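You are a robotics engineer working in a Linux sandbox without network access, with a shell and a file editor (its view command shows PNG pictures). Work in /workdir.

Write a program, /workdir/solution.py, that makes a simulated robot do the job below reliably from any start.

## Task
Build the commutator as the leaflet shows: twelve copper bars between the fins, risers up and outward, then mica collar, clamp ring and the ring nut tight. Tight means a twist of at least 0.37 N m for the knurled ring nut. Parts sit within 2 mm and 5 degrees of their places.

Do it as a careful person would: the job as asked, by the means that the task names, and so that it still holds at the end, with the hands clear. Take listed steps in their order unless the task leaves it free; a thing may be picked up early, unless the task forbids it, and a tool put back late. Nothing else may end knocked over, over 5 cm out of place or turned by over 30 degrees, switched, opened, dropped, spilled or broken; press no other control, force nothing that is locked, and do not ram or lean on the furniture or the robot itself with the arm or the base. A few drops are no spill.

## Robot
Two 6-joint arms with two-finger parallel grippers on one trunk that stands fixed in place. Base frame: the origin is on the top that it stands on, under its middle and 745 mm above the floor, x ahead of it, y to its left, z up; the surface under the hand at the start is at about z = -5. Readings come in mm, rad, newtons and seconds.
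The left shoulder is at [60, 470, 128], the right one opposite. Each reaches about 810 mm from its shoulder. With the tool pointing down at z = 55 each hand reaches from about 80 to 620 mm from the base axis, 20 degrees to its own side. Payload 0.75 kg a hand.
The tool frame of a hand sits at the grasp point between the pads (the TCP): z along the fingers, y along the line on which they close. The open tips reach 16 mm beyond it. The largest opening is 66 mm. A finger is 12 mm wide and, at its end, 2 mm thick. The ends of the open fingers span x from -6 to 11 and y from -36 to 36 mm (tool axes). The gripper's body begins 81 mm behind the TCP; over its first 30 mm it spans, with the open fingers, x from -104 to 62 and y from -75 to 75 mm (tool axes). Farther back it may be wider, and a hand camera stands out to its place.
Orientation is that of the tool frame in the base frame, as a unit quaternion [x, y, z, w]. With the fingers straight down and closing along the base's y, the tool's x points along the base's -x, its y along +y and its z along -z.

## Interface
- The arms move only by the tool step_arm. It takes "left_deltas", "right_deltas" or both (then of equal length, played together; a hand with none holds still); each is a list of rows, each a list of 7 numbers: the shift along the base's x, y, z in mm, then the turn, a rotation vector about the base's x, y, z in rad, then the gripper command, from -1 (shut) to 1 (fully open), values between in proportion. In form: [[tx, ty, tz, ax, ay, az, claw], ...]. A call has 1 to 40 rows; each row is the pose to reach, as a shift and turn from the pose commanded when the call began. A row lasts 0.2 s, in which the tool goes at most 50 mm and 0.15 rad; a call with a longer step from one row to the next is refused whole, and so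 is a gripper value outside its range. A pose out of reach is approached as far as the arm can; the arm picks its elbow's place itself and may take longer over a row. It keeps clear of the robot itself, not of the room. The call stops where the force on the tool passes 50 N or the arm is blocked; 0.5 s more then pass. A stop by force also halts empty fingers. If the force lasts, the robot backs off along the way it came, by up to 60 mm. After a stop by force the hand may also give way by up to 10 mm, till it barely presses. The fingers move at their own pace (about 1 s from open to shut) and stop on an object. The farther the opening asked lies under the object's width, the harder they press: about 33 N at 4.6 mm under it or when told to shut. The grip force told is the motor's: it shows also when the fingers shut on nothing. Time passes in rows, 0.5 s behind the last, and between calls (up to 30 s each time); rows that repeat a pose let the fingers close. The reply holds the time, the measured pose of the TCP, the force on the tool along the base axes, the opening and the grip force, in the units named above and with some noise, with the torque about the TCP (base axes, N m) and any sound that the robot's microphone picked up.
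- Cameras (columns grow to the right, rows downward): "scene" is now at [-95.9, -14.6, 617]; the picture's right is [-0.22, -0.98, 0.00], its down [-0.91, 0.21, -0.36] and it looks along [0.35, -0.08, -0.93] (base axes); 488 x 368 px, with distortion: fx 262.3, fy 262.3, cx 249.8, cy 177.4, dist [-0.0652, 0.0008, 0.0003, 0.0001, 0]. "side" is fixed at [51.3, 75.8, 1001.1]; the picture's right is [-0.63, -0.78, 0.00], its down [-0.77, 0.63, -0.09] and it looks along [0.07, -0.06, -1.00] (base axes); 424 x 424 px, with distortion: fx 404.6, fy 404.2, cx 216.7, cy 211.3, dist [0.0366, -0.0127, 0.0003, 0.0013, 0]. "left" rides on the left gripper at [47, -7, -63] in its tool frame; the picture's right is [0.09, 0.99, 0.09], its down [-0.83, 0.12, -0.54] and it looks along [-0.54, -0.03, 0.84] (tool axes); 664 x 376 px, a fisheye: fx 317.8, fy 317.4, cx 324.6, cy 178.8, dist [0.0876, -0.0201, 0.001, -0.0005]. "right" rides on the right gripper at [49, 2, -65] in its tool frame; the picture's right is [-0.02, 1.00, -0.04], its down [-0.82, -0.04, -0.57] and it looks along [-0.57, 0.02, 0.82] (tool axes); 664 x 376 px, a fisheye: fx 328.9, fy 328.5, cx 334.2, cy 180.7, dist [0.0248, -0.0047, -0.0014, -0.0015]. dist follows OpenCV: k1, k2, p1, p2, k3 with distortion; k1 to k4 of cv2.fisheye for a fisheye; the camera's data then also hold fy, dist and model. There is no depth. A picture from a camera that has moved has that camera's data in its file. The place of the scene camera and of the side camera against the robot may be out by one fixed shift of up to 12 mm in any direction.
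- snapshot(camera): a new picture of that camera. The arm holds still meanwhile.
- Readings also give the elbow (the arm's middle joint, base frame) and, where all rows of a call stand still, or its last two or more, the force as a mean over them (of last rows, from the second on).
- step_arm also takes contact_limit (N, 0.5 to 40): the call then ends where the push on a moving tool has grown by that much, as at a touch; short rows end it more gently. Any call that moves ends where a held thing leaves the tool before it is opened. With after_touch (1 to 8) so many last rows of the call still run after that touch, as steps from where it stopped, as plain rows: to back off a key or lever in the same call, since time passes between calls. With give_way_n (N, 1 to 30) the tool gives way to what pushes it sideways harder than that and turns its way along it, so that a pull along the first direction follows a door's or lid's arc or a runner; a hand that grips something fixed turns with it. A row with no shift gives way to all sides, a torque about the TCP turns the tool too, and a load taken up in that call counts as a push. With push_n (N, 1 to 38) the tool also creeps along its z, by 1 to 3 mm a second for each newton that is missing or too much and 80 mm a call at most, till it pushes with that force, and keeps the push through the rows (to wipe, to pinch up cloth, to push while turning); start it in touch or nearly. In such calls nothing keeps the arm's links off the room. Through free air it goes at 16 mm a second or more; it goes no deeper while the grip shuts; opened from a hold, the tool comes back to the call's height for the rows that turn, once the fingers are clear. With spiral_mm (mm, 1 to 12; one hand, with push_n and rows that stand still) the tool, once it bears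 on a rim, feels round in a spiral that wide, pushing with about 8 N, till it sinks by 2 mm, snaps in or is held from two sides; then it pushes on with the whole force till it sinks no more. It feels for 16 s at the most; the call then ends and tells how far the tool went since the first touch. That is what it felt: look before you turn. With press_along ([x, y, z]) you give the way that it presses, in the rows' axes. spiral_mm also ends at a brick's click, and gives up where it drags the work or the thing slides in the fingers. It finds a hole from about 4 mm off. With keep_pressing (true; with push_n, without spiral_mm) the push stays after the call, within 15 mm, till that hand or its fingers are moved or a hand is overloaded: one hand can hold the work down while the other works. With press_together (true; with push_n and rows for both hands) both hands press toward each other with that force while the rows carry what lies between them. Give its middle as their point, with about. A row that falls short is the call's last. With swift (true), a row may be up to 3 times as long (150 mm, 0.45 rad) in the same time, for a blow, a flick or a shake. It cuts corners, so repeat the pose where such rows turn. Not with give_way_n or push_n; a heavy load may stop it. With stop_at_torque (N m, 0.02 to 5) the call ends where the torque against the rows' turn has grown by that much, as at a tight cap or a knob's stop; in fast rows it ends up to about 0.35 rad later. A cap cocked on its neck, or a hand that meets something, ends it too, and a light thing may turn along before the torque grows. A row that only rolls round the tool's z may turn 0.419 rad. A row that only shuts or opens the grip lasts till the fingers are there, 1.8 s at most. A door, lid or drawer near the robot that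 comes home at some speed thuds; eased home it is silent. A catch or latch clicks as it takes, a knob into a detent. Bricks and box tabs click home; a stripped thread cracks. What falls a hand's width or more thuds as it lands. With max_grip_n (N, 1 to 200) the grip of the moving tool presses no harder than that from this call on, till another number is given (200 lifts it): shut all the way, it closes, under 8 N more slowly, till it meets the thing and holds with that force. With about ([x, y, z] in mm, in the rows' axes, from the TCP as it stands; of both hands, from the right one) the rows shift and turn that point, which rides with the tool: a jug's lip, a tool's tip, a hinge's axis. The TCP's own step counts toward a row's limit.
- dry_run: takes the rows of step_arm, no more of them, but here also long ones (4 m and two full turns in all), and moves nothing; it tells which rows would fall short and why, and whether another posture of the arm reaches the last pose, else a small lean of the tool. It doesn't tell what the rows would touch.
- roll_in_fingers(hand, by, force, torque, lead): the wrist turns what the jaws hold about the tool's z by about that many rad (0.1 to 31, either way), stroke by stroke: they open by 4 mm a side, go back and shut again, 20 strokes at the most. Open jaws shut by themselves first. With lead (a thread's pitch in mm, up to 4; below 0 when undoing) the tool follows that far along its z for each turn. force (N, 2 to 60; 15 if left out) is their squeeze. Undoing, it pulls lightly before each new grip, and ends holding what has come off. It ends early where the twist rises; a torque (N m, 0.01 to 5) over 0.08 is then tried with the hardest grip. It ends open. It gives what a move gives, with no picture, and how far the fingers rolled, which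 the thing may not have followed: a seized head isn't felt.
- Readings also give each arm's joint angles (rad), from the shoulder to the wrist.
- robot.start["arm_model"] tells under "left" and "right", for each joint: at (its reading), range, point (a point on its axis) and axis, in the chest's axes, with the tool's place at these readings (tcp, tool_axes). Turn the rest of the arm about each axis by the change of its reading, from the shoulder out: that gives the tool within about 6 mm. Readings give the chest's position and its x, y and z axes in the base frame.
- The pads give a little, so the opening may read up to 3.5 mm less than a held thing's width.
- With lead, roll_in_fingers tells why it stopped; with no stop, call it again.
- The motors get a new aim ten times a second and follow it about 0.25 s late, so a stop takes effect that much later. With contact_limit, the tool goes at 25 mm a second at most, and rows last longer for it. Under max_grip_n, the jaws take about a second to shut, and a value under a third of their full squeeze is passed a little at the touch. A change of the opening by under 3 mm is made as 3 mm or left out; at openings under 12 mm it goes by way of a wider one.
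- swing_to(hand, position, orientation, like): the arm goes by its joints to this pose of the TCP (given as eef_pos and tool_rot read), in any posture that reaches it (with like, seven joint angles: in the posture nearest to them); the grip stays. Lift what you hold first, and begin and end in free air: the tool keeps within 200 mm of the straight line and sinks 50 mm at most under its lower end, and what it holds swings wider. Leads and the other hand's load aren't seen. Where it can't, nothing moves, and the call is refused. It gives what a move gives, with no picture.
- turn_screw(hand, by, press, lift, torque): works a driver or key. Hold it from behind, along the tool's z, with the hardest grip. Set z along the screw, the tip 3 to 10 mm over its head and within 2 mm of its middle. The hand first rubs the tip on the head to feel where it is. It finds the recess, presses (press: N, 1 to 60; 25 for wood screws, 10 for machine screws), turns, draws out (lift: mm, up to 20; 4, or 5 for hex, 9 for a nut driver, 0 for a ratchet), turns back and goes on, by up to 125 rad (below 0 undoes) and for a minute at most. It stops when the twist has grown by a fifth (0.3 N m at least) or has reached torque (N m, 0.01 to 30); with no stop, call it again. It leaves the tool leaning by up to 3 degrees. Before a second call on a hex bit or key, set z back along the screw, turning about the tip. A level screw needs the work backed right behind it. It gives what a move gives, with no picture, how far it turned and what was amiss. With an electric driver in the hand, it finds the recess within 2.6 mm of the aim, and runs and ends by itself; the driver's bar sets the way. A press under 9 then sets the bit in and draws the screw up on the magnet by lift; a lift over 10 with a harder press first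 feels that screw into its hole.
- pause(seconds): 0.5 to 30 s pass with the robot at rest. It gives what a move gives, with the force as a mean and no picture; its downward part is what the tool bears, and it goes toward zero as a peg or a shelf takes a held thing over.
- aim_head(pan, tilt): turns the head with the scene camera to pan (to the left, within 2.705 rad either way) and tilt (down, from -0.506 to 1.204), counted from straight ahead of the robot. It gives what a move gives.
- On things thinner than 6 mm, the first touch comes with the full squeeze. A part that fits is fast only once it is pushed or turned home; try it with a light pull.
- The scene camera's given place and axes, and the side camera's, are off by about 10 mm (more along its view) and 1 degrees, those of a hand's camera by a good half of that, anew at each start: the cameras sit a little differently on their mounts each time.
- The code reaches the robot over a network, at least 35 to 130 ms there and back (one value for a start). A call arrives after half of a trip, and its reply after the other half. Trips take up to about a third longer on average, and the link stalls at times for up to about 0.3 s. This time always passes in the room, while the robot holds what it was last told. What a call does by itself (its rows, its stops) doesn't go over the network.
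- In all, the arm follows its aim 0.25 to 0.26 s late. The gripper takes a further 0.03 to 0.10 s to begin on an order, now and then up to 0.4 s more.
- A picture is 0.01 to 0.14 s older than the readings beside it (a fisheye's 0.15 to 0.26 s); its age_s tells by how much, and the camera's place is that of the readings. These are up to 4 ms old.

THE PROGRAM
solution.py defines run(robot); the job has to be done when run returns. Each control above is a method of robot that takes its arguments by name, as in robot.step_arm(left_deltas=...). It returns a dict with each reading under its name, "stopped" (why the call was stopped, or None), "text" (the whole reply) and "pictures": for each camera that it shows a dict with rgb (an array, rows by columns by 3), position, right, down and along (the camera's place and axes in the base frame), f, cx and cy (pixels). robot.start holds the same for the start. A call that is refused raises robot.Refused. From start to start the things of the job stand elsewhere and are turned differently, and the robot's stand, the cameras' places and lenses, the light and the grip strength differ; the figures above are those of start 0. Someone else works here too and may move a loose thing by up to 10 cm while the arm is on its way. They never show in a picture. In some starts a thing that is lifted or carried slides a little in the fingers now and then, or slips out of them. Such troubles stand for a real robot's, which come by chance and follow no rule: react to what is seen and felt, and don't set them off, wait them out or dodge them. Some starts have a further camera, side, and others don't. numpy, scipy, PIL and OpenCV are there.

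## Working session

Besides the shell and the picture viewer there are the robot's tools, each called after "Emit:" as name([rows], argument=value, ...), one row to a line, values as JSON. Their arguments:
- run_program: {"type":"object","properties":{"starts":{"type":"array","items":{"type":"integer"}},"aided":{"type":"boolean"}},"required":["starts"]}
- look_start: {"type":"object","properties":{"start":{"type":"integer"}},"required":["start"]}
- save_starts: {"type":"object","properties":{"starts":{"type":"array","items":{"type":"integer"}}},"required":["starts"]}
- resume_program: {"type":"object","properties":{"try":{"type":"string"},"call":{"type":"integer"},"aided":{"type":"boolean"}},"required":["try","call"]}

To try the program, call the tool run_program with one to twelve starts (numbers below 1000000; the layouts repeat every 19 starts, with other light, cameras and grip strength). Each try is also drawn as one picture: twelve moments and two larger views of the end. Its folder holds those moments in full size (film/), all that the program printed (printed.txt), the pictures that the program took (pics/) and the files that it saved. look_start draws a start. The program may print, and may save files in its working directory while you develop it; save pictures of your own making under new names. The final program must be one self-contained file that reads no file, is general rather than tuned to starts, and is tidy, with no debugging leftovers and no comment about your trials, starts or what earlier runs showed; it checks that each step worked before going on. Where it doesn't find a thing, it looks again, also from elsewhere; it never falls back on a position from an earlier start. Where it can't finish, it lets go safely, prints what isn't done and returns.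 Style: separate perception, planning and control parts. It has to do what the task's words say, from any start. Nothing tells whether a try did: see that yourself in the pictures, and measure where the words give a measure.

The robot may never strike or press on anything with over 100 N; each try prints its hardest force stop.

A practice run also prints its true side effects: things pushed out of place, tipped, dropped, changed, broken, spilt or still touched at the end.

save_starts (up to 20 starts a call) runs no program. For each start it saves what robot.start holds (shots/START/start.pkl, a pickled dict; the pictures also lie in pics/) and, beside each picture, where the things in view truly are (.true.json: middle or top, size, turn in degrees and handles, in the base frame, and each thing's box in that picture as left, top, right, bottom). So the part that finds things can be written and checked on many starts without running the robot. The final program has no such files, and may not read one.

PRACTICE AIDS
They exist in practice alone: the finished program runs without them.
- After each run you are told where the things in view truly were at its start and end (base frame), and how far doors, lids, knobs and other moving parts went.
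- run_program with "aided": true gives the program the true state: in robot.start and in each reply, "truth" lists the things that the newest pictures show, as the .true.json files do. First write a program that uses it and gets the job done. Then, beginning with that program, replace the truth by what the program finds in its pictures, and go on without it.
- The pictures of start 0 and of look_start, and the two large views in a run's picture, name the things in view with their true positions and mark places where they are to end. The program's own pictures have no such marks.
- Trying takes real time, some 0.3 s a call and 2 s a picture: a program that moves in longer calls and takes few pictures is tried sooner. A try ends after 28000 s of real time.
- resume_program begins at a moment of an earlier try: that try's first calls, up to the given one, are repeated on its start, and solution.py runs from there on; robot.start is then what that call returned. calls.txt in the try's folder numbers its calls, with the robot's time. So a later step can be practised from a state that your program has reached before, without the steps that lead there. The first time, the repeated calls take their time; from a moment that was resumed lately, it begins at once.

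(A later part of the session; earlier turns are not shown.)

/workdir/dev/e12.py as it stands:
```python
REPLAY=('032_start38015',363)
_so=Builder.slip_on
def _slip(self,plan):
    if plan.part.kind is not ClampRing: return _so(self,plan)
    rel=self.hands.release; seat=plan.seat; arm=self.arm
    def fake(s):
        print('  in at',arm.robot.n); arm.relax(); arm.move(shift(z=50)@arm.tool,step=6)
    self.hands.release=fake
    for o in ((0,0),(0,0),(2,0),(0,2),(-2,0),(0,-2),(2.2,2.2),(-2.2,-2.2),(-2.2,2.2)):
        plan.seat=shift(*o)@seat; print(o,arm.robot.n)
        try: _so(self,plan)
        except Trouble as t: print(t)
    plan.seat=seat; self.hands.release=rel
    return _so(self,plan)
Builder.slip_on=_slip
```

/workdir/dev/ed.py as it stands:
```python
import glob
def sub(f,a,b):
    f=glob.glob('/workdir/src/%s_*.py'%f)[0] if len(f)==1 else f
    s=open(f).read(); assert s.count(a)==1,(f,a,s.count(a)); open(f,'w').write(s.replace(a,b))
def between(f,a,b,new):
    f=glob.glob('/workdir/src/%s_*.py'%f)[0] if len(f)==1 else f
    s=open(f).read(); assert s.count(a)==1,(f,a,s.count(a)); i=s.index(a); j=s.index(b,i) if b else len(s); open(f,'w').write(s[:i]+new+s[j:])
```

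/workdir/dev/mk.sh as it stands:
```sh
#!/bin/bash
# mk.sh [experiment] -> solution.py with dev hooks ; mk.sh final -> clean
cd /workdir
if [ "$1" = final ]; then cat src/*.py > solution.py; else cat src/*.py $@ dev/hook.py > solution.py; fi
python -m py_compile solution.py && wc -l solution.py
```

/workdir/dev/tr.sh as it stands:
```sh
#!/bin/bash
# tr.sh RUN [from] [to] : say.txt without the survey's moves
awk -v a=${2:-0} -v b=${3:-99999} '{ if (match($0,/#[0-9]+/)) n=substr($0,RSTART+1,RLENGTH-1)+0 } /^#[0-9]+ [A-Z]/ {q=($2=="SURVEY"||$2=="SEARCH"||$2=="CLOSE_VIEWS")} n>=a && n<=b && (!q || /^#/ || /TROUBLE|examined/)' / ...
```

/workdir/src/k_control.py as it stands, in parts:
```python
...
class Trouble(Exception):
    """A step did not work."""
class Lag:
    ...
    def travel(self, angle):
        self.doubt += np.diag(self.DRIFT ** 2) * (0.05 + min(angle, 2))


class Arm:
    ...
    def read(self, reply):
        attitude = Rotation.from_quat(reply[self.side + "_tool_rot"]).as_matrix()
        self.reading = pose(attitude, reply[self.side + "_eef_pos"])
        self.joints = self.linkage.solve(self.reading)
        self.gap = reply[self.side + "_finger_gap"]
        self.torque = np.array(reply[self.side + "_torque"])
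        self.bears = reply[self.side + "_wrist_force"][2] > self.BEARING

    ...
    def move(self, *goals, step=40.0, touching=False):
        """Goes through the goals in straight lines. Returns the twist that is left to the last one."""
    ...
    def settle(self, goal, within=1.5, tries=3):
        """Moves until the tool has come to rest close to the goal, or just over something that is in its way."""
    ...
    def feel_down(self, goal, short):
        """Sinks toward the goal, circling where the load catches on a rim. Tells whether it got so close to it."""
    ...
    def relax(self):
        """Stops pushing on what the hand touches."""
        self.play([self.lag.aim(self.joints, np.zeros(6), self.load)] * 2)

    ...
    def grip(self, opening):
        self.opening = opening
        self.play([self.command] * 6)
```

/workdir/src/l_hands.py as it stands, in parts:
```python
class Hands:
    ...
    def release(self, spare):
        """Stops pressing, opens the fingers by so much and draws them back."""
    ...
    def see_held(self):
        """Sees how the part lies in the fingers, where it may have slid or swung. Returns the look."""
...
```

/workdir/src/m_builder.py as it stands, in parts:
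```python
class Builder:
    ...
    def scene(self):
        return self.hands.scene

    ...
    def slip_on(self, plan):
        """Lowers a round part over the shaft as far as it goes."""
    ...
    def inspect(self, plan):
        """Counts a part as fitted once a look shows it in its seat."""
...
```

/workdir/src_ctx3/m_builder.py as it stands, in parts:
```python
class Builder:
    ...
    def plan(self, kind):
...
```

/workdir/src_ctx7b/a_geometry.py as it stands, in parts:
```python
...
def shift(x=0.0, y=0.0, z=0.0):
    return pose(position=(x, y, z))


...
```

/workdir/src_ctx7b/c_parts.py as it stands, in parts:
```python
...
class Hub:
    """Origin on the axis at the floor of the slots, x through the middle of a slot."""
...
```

Emit:
resume_program(try="032_start38015", call=363)

```text
start 38015: the program ran to its end; ended at 1408 s after 277 calls; force stops 0; side effects: none; picture: runs/033_start38015/film.png
truly, at the start (base frame, mm): copper bar middle [144.0, 319.0, 31.0], turned 9.0 degrees; copper bar middle [152.0, 275.0, 31.0], turned 9.0 degrees; copper bar middle [159.0, 231.0, 31.0], turned -2.0 degrees; copper bar middle [213.0, 331.0, 31.0], turned 9.0 degrees; copper bar middle [221.0, 286.0, 31.0], turned 9.0 degrees; copper bar middle [228.0, 242.0, 31.0], turned 12.0 degrees; copper bar middle [236.0, -147.0, 31.0], turned -14.0 degrees; copper bar middle [225.0, -191.0, 31.0], turned -14.0 degrees; copper bar middle [214.0, -234.0, 31.0], turned -20.0 degrees; copper bar middle [304.0, -163.0, 31.0], turned -23.0 degrees; copper bar middle [292.0, -208.0, 31.0], turned -14.0 degrees; copper bar middle [281.0, -251.0, 31.0], turned -14.0 degrees; mica collar middle [316.0, 218.0, 10.0], turned -110.0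 degrees; steel clamp ring middle [351.0, -91.0, 12.0], turned -98.0 degrees; knurled ring nut middle [380.0, -219.0, 6.0], turned -86.0 degrees; pocket block middle [181.0, 280.0, 9.0], turned -81.0 degrees
truly, at the end (base frame, mm): copper bar middle [262.0, 91.0, 49.0], turned 100.0 degrees; copper bar middle [241.0, 82.0, 49.0], turned 129.0 degrees; copper bar middle [228.0, 64.0, 49.0], turned 159.0 degrees; copper bar middle [302.0, 75.0, 49.0], turned 39.0 degrees; copper bar middle [284.0, 89.0, 49.0], turned 70.0 degrees; copper bar middle [312.0, 55.0, 49.0], turned 9.0 degrees; copper bar middle [253.0, 7.0, 49.0], turned -110.0 degrees; copper bar middle [235.0, 20.0, 49.0], turned -140.0 degrees; copper bar middle [226.0, 41.0, 49.0], turned -171.0 degrees; copper bar middle [309.0, 32.0, 49.0], turned -21.0 degrees; copper bar middle [296.0, 14.0, 49.0], turned -51.0 degrees; copper bar middle [276.0, 5.0, 49.0], turned -81.0 degrees; mica collar middle [268.0, 48.0, 70.0], turned -104.0 degrees; steel clamp ring middle [268.0, 49.0, 74.0], turned -114.0 degrees; knurled ring nut middle [269.0, 48.0, 92.0], turned 65.0 degrees; pocket block middle [181.0, 280.0, 9.0], turned -81.0 degrees
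(0, 0) 359
  in at 375
(0, 0) 377
  in at 386
(2, 0) 388
  in at 399
(0, 2) 401
  in at 409
(-2, 0) 411
  in at 418
(0, -2) 420
  in at 430
(2.2, 2.2) 432
  in at 471
(-2.2, -2.2) 473
  in at 484
(-2.2, 2.2) 486
trouble #514 the clamp ring does not go over the shaft
the clamp ring does not go over the shaft
twist 0.62
Done: twelve bars, the collar and the clamp ring are fitted, and the ring nut is tight.
cpu 63 MB 300
```

```bash
cd /workdir && dev/tr.sh 033_start38015 363 525 | grep -E " T$|TROUBLE|MISM" | grep -v " 13[23]\.[0-9]*\] left" | sed -e 's/ gap.*//' -e 's/ r move//' | cut -c1-100
```

```text
 #364 [276.9 49.6 116.9] left [-0.7 0.5 -0.5 -0.1 0.2 0.1] F [-0.7, -2.4, -0.9]
 #365 [276.9 49.6 93.] left [-2.6 -3.2 -9.4 -0.9 0.6 0.1] F [2.1, 3.2, 7.6]
 #366 [276.9 49.6 93.] left [-2.7 -3.2 -9.4 -1. 0.4 0.3] F [-5.2, -13.7, 3.5]
 #367 [276.9 49.6 93.] left [-2.1 -2.7 -9.6 -1.1 0.4 0.1] F [-2.9, -9.9, 1.9]
 #373 [276.9 49.5 116.9] left [0.5 -0.8 -1.3 0. -0.1 -0.4] F [0.6, -1.1, -0.3]
 #374 [276.9 49.5 93.1] left [0.6 -0.5 -0.8 0.1 -0.2 -0.1] F [1.7, 4.2, -2.4]
 #375 [276.9 49.5 79.1] left [-1. -1. -5.4 -0.2 -0.1 0.1] F [1.5, 5.3, 8.9]
 #384 [276.8 49.5 116.9] left [-0.4 -0. -3.8 -0.3 0.1 0.1] F [-1.4, -0.2, -1.6]
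 #385 [276.8 49.5 93.1] left [-0.6 -0. -2.3 -0.2 -0.1 -0.1] F [-0.1, 1.7, -1.1]
 #386 [276.8 49.5 79.1] left [-1. -0.7 -5.2 -0.4 0.2 0.] F [2.3, 3.9, 7.9]
 #397 [278.8 49.4 116.9] left [-0.2 0.6 0.2 -0. -0. 0.] F [-3.4, -6.5, -2.6]
 #398 [278.8 49.4 93.1] left [-0.1 -0.3 -1.7 -0.1 -0.1 -0.2] F [-0.9, 0.8, 0.4]
 #399 [278.8 49.4 79.1] left [-0.2 -0.2 -5.7 -0.2 0. -0.2] F [0.1, -0.6, 5.1]
 #407 [276.8 51.4 116.9] left [0.1 0.5 2.1 0. -0. -0.1] F [0.2, 0.8, -2.4]
 #408 [276.8 51.4 93.1] left [-0.3 0.8 -0.2 0.2 -0.2 -0.2] F [-0.9, -1.9, -0.8]
 #409 [276.8 51.4 79.1] left [-0.7 0.8 -5.4 -0.1 -0.1 0.1] F [2.1, 3.6, 9.5]
 #416 [274.8 49.3 116.9] left [0. -0. -2.1 -0.3 0.1 0.] F [-0.6, 0.5, 0.3]
 #417 [274.8 49.3 93.1] left [-0.7 0.8 -2.8 -0.2 0.2 0.2] F [0.2, 0.0, 0.8]
 #418 [274.8 49.3 79.1] left [-1.5 -0.5 -5.6 -0.5 0.3 -0.] F [2.3, 4.0, 7.7]
 #428 [276.8 47.3 116.9] left [-0.1 0.1 -3.1 -0.2 0.2 0.] F [0.8, 0.2, -0.4]
 #429 [276.8 47.3 93.1] left [-0. 0.6 -4. -0.3 0.2 0.1] F [-0.1, -0.3, -0.9]
 #430 [276.8 47.3 79.1] left [-0.7 -0.3 -5.7 -0.6 0.3 0.2] F [0.5, 1.1, 1.9]
 #443 [279. 51.6 117.] left [-0.1 0.5 -1.1 -0.1 -0.1 0.1] F [-0.1, 0.4, 0.5]
 #444 [279. 51.6 93.2] left [-0.7 -1. -9.5 -0.7 0.1 -0.] F [1.7, 4.6, 10.9]
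 #445 [279. 51.6 93.2] left [-0.6 -1. -9.5 -0.8 0.3 0.4] F [-5.5, -13.3, 2.4]
 #446 [279. 51.6 93.2] left [-0.4 -1.1 -9.5 -0.8 0.3 0.2] F [-5.8, -13.5, 2.6]
 #457 [279. 51.6 117.] left [0.1 0.2 -1.9 -0.3 0.1 -0.] F [-1.1, -1.4, -2.5]
 #458 [279. 51.6 93.2] left [-0.7 -1. -9.6 -1.1 0.5 -0.1] F [1.3, 3.4, 9.5]
 #459 [279. 51.6 93.2] left [-0.7 -0.9 -9.6 -1.2 0.3 0.1] F [-3.0, -10.4, 1.0]
 #460 [279. 51.6 93.2] left [-0.6 -1. -9.6 -1.2 0.2 0.1] F [-4.1, -12.2, 1.0]
 #467 [279. 51.6 117.] left [0.4 0.1 -1.7 -0.2 0. -0.] F [-0.2, 0.6, 0.0]
 #468 [279. 51.6 93.2] left [0.7 1.1 -8. -0.1 0.1 -0.1] F [-0.7, 0.0, 10.4]
 #469 [279. 51.6 93.2] left [0.9 1.1 -7.8 -0.1 0. -0.3] F [-5.9, -15.9, 1.9]
 #470 [279. 51.6 93.2] left [0.8 1.1 0.6 0.3 -0. 0.] F [-3.5, -7.2, -3.1]
 #471 [279. 51.6 79.2] left [1.1 1.1 -5.8 0.5 -0.1 -0.3] F [-4.1, -6.9, 5.5]
 #482 [274.6 47.2 117.] left [0.7 -1.1 -2.6 -0.2 -0.1 -0.3] F [-0.2, 1.3, -0.3]
 #483 [274.6 47.2 93.2] left [-1.1 -0.7 -3.7 -0.4 0.1 0.1] F [1.2, 2.3, 0.3]
 #484 [274.6 47.2 79.2] left [-1.2 -0.4 -5.8 -0.5 0.3 -0.] F [-2.9, -5.6, 1.2]
 #494 [274.6 51.6 117.] left [-0.4 0.4 -1.6 -0.1 0. -0.2] F [1.0, 3.1, -0.4]
 #495 [274.6 51.6 93.2] left [-1.6 -1.3 -9.3 -0.8 0.3 0.1] F [2.2, 5.0, 10.4]
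 #496 [274.6 51.6 93.2] left [-1.6 -1.1 -9.4 -1.1 0.3 0.2] F [-3.2, -10.2, 1.1]
 #497 [274.6 51.6 93.2] left [-1.1 -1.3 -9.3 -0.8 0.4 0.4] F [-3.5, -14.3, -0.4]
 #501 [274.6 51.6 117.] left [1.1 -0.5 -1.7 -0.3 0.1 -0.] F [1.2, 1.5, 0.3]
 #502 [274.6 51.6 93.2] left [0.3 -0.8 -9.5 -0.7 0.1 0.1] F [-2.0, -4.3, 6.1]
 #503 [274.6 51.6 93.2] left [0.2 -0.7 -9.5 -0.7 0.1 0.1] F [-3.8, -12.7, 1.0]
 #504 [274.6 51.6 93.2] left [-1.9 -0.6 -9.6 -0.8 0.4 0.4] F [-4.0, -9.7, 0.7]
 #510 [274.6 51.6 117.] left [0.7 -0.1 -1.5 -0.2 -0.2 -0.] F [-0.6, 1.0, -0.1]
 #511 [274.6 51.6 93.2] left [0.2 -0.7 -9.5 -0.7 0. -0.] F [-0.8, -0.6, 6.7]
 #512 [274.6 51.6 93.2] left [-0. -0.6 -9.5 -0.9 -0.1 0.2] F [-3.6, -10.0, 2.8]
 #513 [274.6 51.6 93.2] left [-2. -1.1 -9.6 -1. 0.3 0.5] F [-1.6, -5.0, 2.5]
TROUBLE the clamp ring does not go over the shaft
 #523 [276.7 49.4 117.] left [0.4 -0.5 -2.5 -0.3 -0. 0.1] F [1.7, 2.9, -1.5]
 #524 [276.7 49.4 93.2] left [0.5 0.6 -2.3 0. -0. -0.2] F [-2.4, -0.7, -0.6]
 #525 [276.7 49.4 79.2] left [-0.2 -0.7 -5.3 -0.1 -0.1 0.1] F [1.4, 2.5, 5.0]
```

```bash
cd /workdir && cat > tmp/ed9.py <<'E'
exec(open('dev/ed.py').read())
between('k','    def feel_down(','    def relax(','')
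between('m','    def slip_on(','    def inspect(','''    def slip_on(self, plan):
        """Lowers a round part over the shaft as far as it goes; a little to each side if it keeps catching."""
        arm, kind, k = self.arm, plan.part.kind, self.scene.scale
        top = k * (Hub.SHAFT_TOP - kind.SEAT)
        bottom = top - 10 * k if kind is Nut else 0
        self.hands.travel(plan.seat @ shift(z=top + 15) @ plan.grip, plan.grip[2, 3] + 15, kind.RADIUS + 15)
        for aside in ((0, 0), (0, 0), (2, 0), (-2, 0), (0, 2), (0, -2)):
            seat = plan.seat @ shift(*aside)
            arm.settle(seat @ shift(z=top + 8) @ plan.grip)
            self.hands.see_held()
            arm.settle(seat @ shift(z=top + 4) @ plan.grip, within=1.0, tries=5)
            if all(arm.move(seat @ shift(z=z) @ plan.grip, step=4, touching=True)[2] > -short
                   for z, short in ((top - 8, 6.5), (min(top - 11, bottom + 10), 6.5), (bottom - 4, 8.5))):
                return self.hands.release(12)
            arm.move(seat @ shift(z=top + 8) @ plan.grip, step=8, touching=True)
        raise Trouble(f"the {kind.NAME} does not go over the shaft")

''')
E
python tmp/ed9.py; sed -i 's/for o in .*/for o in ((0,0),(2.2,2.2),(-2.2,2.2),(0,3.5),(3.5,0)):/' dev/e12.py; dev/mk.sh dev/e12.py
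```

```text
2136 solution.py
```

Emit:
resume_program(try="032_start38015", call=363)

```text
start 38015: the program ran to its end; ended at 1412 s after 293 calls; force stops 0; side effects: none; picture: runs/034_start38015/film.png
truly, at the start (base frame, mm): copper bar middle [144.0, 319.0, 31.0], turned 9.0 degrees; copper bar middle [152.0, 275.0, 31.0], turned 9.0 degrees; copper bar middle [159.0, 231.0, 31.0], turned -2.0 degrees; copper bar middle [213.0, 331.0, 31.0], turned 9.0 degrees; copper bar middle [221.0, 286.0, 31.0], turned 9.0 degrees; copper bar middle [228.0, 242.0, 31.0], turned 12.0 degrees; copper bar middle [236.0, -147.0, 31.0], turned -14.0 degrees; copper bar middle [225.0, -191.0, 31.0], turned -14.0 degrees; copper bar middle [214.0, -234.0, 31.0], turned -20.0 degrees; copper bar middle [304.0, -163.0, 31.0], turned -23.0 degrees; copper bar middle [292.0, -208.0, 31.0], turned -14.0 degrees; copper bar middle [281.0, -251.0, 31.0], turned -14.0 degrees; mica collar middle [316.0, 218.0, 10.0], turned -110.0 degrees; steel clamp ring middle [351.0, -91.0, 12.0], turned -98.0 degrees; knurled ring nut middle [380.0, -219.0, 6.0], turned -86.0 degrees; pocket block middle [181.0, 280.0, 9.0], turned -81.0 degrees
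truly, at the end (base frame, mm): copper bar middle [262.0, 90.0, 49.0], turned 99.0 degrees; copper bar middle [241.0, 81.0, 49.0], turned 131.0 degrees; copper bar middle [229.0, 63.0, 49.0], turned 160.0 degrees; copper bar middle [303.0, 75.0, 49.0], turned 39.0 degrees; copper bar middle [284.0, 88.0, 49.0], turned 69.0 degrees; copper bar middle [312.0, 55.0, 49.0], turned 9.0 degrees; copper bar middle [254.0, 8.0, 49.0], turned -110.0 degrees; copper bar middle [236.0, 21.0, 49.0], turned -141.0 degrees; copper bar middle [226.0, 41.0, 49.0], turned -171.0 degrees; copper bar middle [310.0, 33.0, 49.0], turned -21.0 degrees; copper bar middle [297.0, 14.0, 49.0], turned -51.0 degrees; copper bar middle [276.0, 5.0, 49.0], turned -81.0 degrees; mica collar middle [269.0, 49.0, 70.0], turned -104.0 degrees; steel clamp ring middle [269.0, 49.0, 74.0], turned -115.0 degrees; knurled ring nut middle [269.0, 48.0, 92.0], turned -135.0 degrees; pocket block middle [181.0, 280.0, 9.0], turned -81.0 degrees
(0, 0) 359
  in at 374
(2.2, 2.2) 376
trouble #437 the clamp ring does not go over the shaft
the clamp ring does not go over the shaft
(-2.2, 2.2) 437
  in at 445
(0, 3.5) 447
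  in at 482
(3.5, 0) 484
  in at 530
twist 0.6
Done: twelve bars, the collar and the clamp ring are fitted, and the ring nut is tight.
cpu 64 MB 301
```

```bash
cd /workdir; dev/tr.sh 034_start38015 363 545 | grep -E " (9[23]|79)\.[0-9]*\] left.* T$|TROUBLE|MISM" | sed -e 's/ gap.*//' -e 's/ r move//' | cut -c1-100; grep -n "def slip_on" -A18 src/m_builder.py; grep -c feel_down src/*.py
```

```text
 #365 [276.9 49.6 93.] left [-2.7 -3.2 -9.4 -0.9 0.6 0.1] F [2.1, 3.2, 7.6]
 #373 [276.9 49.5 93.] left [0.1 1. -0.9 0. 0.2 -0.1] F [0.4, 3.1, -0.7]
 #374 [276.9 49.5 79.] left [-0.3 -0.2 -5.3 -0.5 0.3 0.2] F [2.1, 2.0, 3.3]
 #386 [279.1 51.8 93.1] left [0.2 -1.5 -9.3 -0.7 0.2 -0.2] F [0.5, 1.6, 9.3]
 #398 [279.1 51.8 93.1] left [-0.5 -1.2 -9.5 -0.9 0.3 0.] F [2.2, 6.1, 8.5]
 #406 [279.5 53.8 93.1] left [-0.4 1. -9.4 -0.5 0.2 0.2] F [2.6, 2.6, 10.5]
 #416 [278.6 49.8 93.1] left [-1.5 -2.8 -9.5 -1. 0.3 0.2] F [3.3, 6.8, 9.0]
 #425 [277.1 52.2 93.1] left [-0.3 0.8 -8.8 -0.1 0.1 -0.] F [-0.9, -0.8, 6.3]
 #436 [281. 51.3 93.1] left [0.2 -1.1 -9.3 -0.5 0.2 0.] F [1.3, 0.6, 6.1]
TROUBLE the clamp ring does not go over the shaft
 #444 [274.6 51.7 93.1] left [-1.2 2.1 -2.1 0. 0.1 0.1] F [-0.1, 1.6, -0.5]
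 #445 [274.6 51.7 79.1] left [-1.9 1.5 -5.5 -0.1 0. 0.2] F [2.8, 2.4, 7.3]
 #458 [276.8 53.1 93.1] left [-0.1 0.3 -9.2 -0.5 0.1 0.1] F [1.7, 3.2, 10.4]
 #465 [276.8 53. 93.1] left [0.4 -0.5 -9.5 -0.8 0.1 0.2] F [1.7, 3.1, 9.6]
 #472 [277.2 54.9 93.1] left [-0.4 1. -10.9 -0.5 0.2 0.1] F [1.0, 0.9, 12.2]
 #481 [276.4 51. 93.1] left [-0.5 0.3 -3.2 -0.1 0.2 -0.] F [0.1, 1.1, -0.3]
 #482 [276.4 51. 79.1] left [-0.9 0.4 -5.7 -0.3 0.2 0.1] F [2.7, 4.6, 8.4]
 #495 [280.3 49.5 93.2] left [-0.7 -2.3 -9.6 -0.8 0.4 0.2] F [2.7, 5.1, 9.8]
 #505 [280.3 49.5 93.2] left [-1. -1.6 -9.5 -0.5 0.1 0.1] F [1.2, 3.2, 7.9]
 #511 [280.8 51.4 93.2] left [0.4 -1.2 -9.4 -0.4 0.1 -0.] F [1.1, 3.5, 6.6]
 #518 [279.9 47.5 93.2] left [0.1 -1.5 -9.3 -0.9 0.1 -0.1] F [-3.2, -6.2, 4.9]
 #529 [278.4 49.9 93.2] left [-0.4 1. -0.8 -0.1 0.2 0.1] F [-0.7, 0.3, -0.4]
 #530 [278.4 49.9 79.2] left [-0.4 -0. -5.6 -0.3 0.2 -0.] F [1.1, -0.1, 4.3]
 #538 [276.9 49.5 93.2] left [0.1 -0.3 -3.9 -0.4 -0. -0.1] F [0.3, -0.2, -0.5]
 #539 [276.9 49.5 79.2] left [-0.2 -0.6 -5.7 -0.4 0.1 -0.1] F [-0.6, 1.4, 2.2]
48:    def slip_on(self, plan):
49-        """Lowers a round part over the shaft as far as it goes; a little to each side if it keeps catching."""
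50-        arm, kind, k = self.arm, plan.part.kind, self.scene.scale
51-        top = k * (Hub.SHAFT_TOP - kind.SEAT)
52-        bottom = top - 10 * k if kind is Nut else 0
53-        self.hands.travel(plan.seat @ shift(z=top + 15) @ plan.grip, plan.grip[2, 3] + 15, kind.RADIUS + 15)
54-        for aside in ((0, 0), (0, 0), (2, 0), (-2, 0), (0, 2), (0, -2)):
55-            seat = plan.seat @ shift(*aside)
56-            arm.settle(seat @ shift(z=top + 8) @ plan.grip)
57-            self.hands.see_held()
58-            arm.settle(seat @ shift(z=top + 4) @ plan.grip, within=1.0, tries=5)
59-            if all(arm.move(seat @ shift(z=z) @ plan.grip, step=4, touching=True)[2] > -short
60-                   for z, short in ((top - 8, 6.5), (min(top - 11, bottom + 10), 6.5), (bottom - 4, 8.5))):
61-                return self.hands.release(12)
62-            arm.move(seat @ shift(z=top + 8) @ plan.grip, step=8, touching=True)
63-        raise Trouble(f"the {kind.NAME} does not go over the shaft")
64-
65-    def inspect(self, plan):
66-        """Counts a part as fitted once a look shows it in its seat."""
src/a_geometry.py:0
src/b_shapes.py:0
src/c_parts.py:0
src/d_fit.py:0
src/e_look.py:0
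src/f_calibration.py:0
src/g_scene.py:0
src/h_arm_model.py:0
src/i_plan.py:0
src/k_control.py:0
src/l_hands.py:0
src/m_builder.py:0
```

```bash
cd /workdir && rm -rf src_ctx8a && cp -r src src_ctx8a && rm -f runs/028*/log.pkl runs/029*/log.pkl runs/033*/log.pkl runs/034*/log.pkl; df -h . | tail -1; dev/mk.sh
```

```text
/dev/vda        252G  6.2G   75G   8% /
2121 solution.py
```

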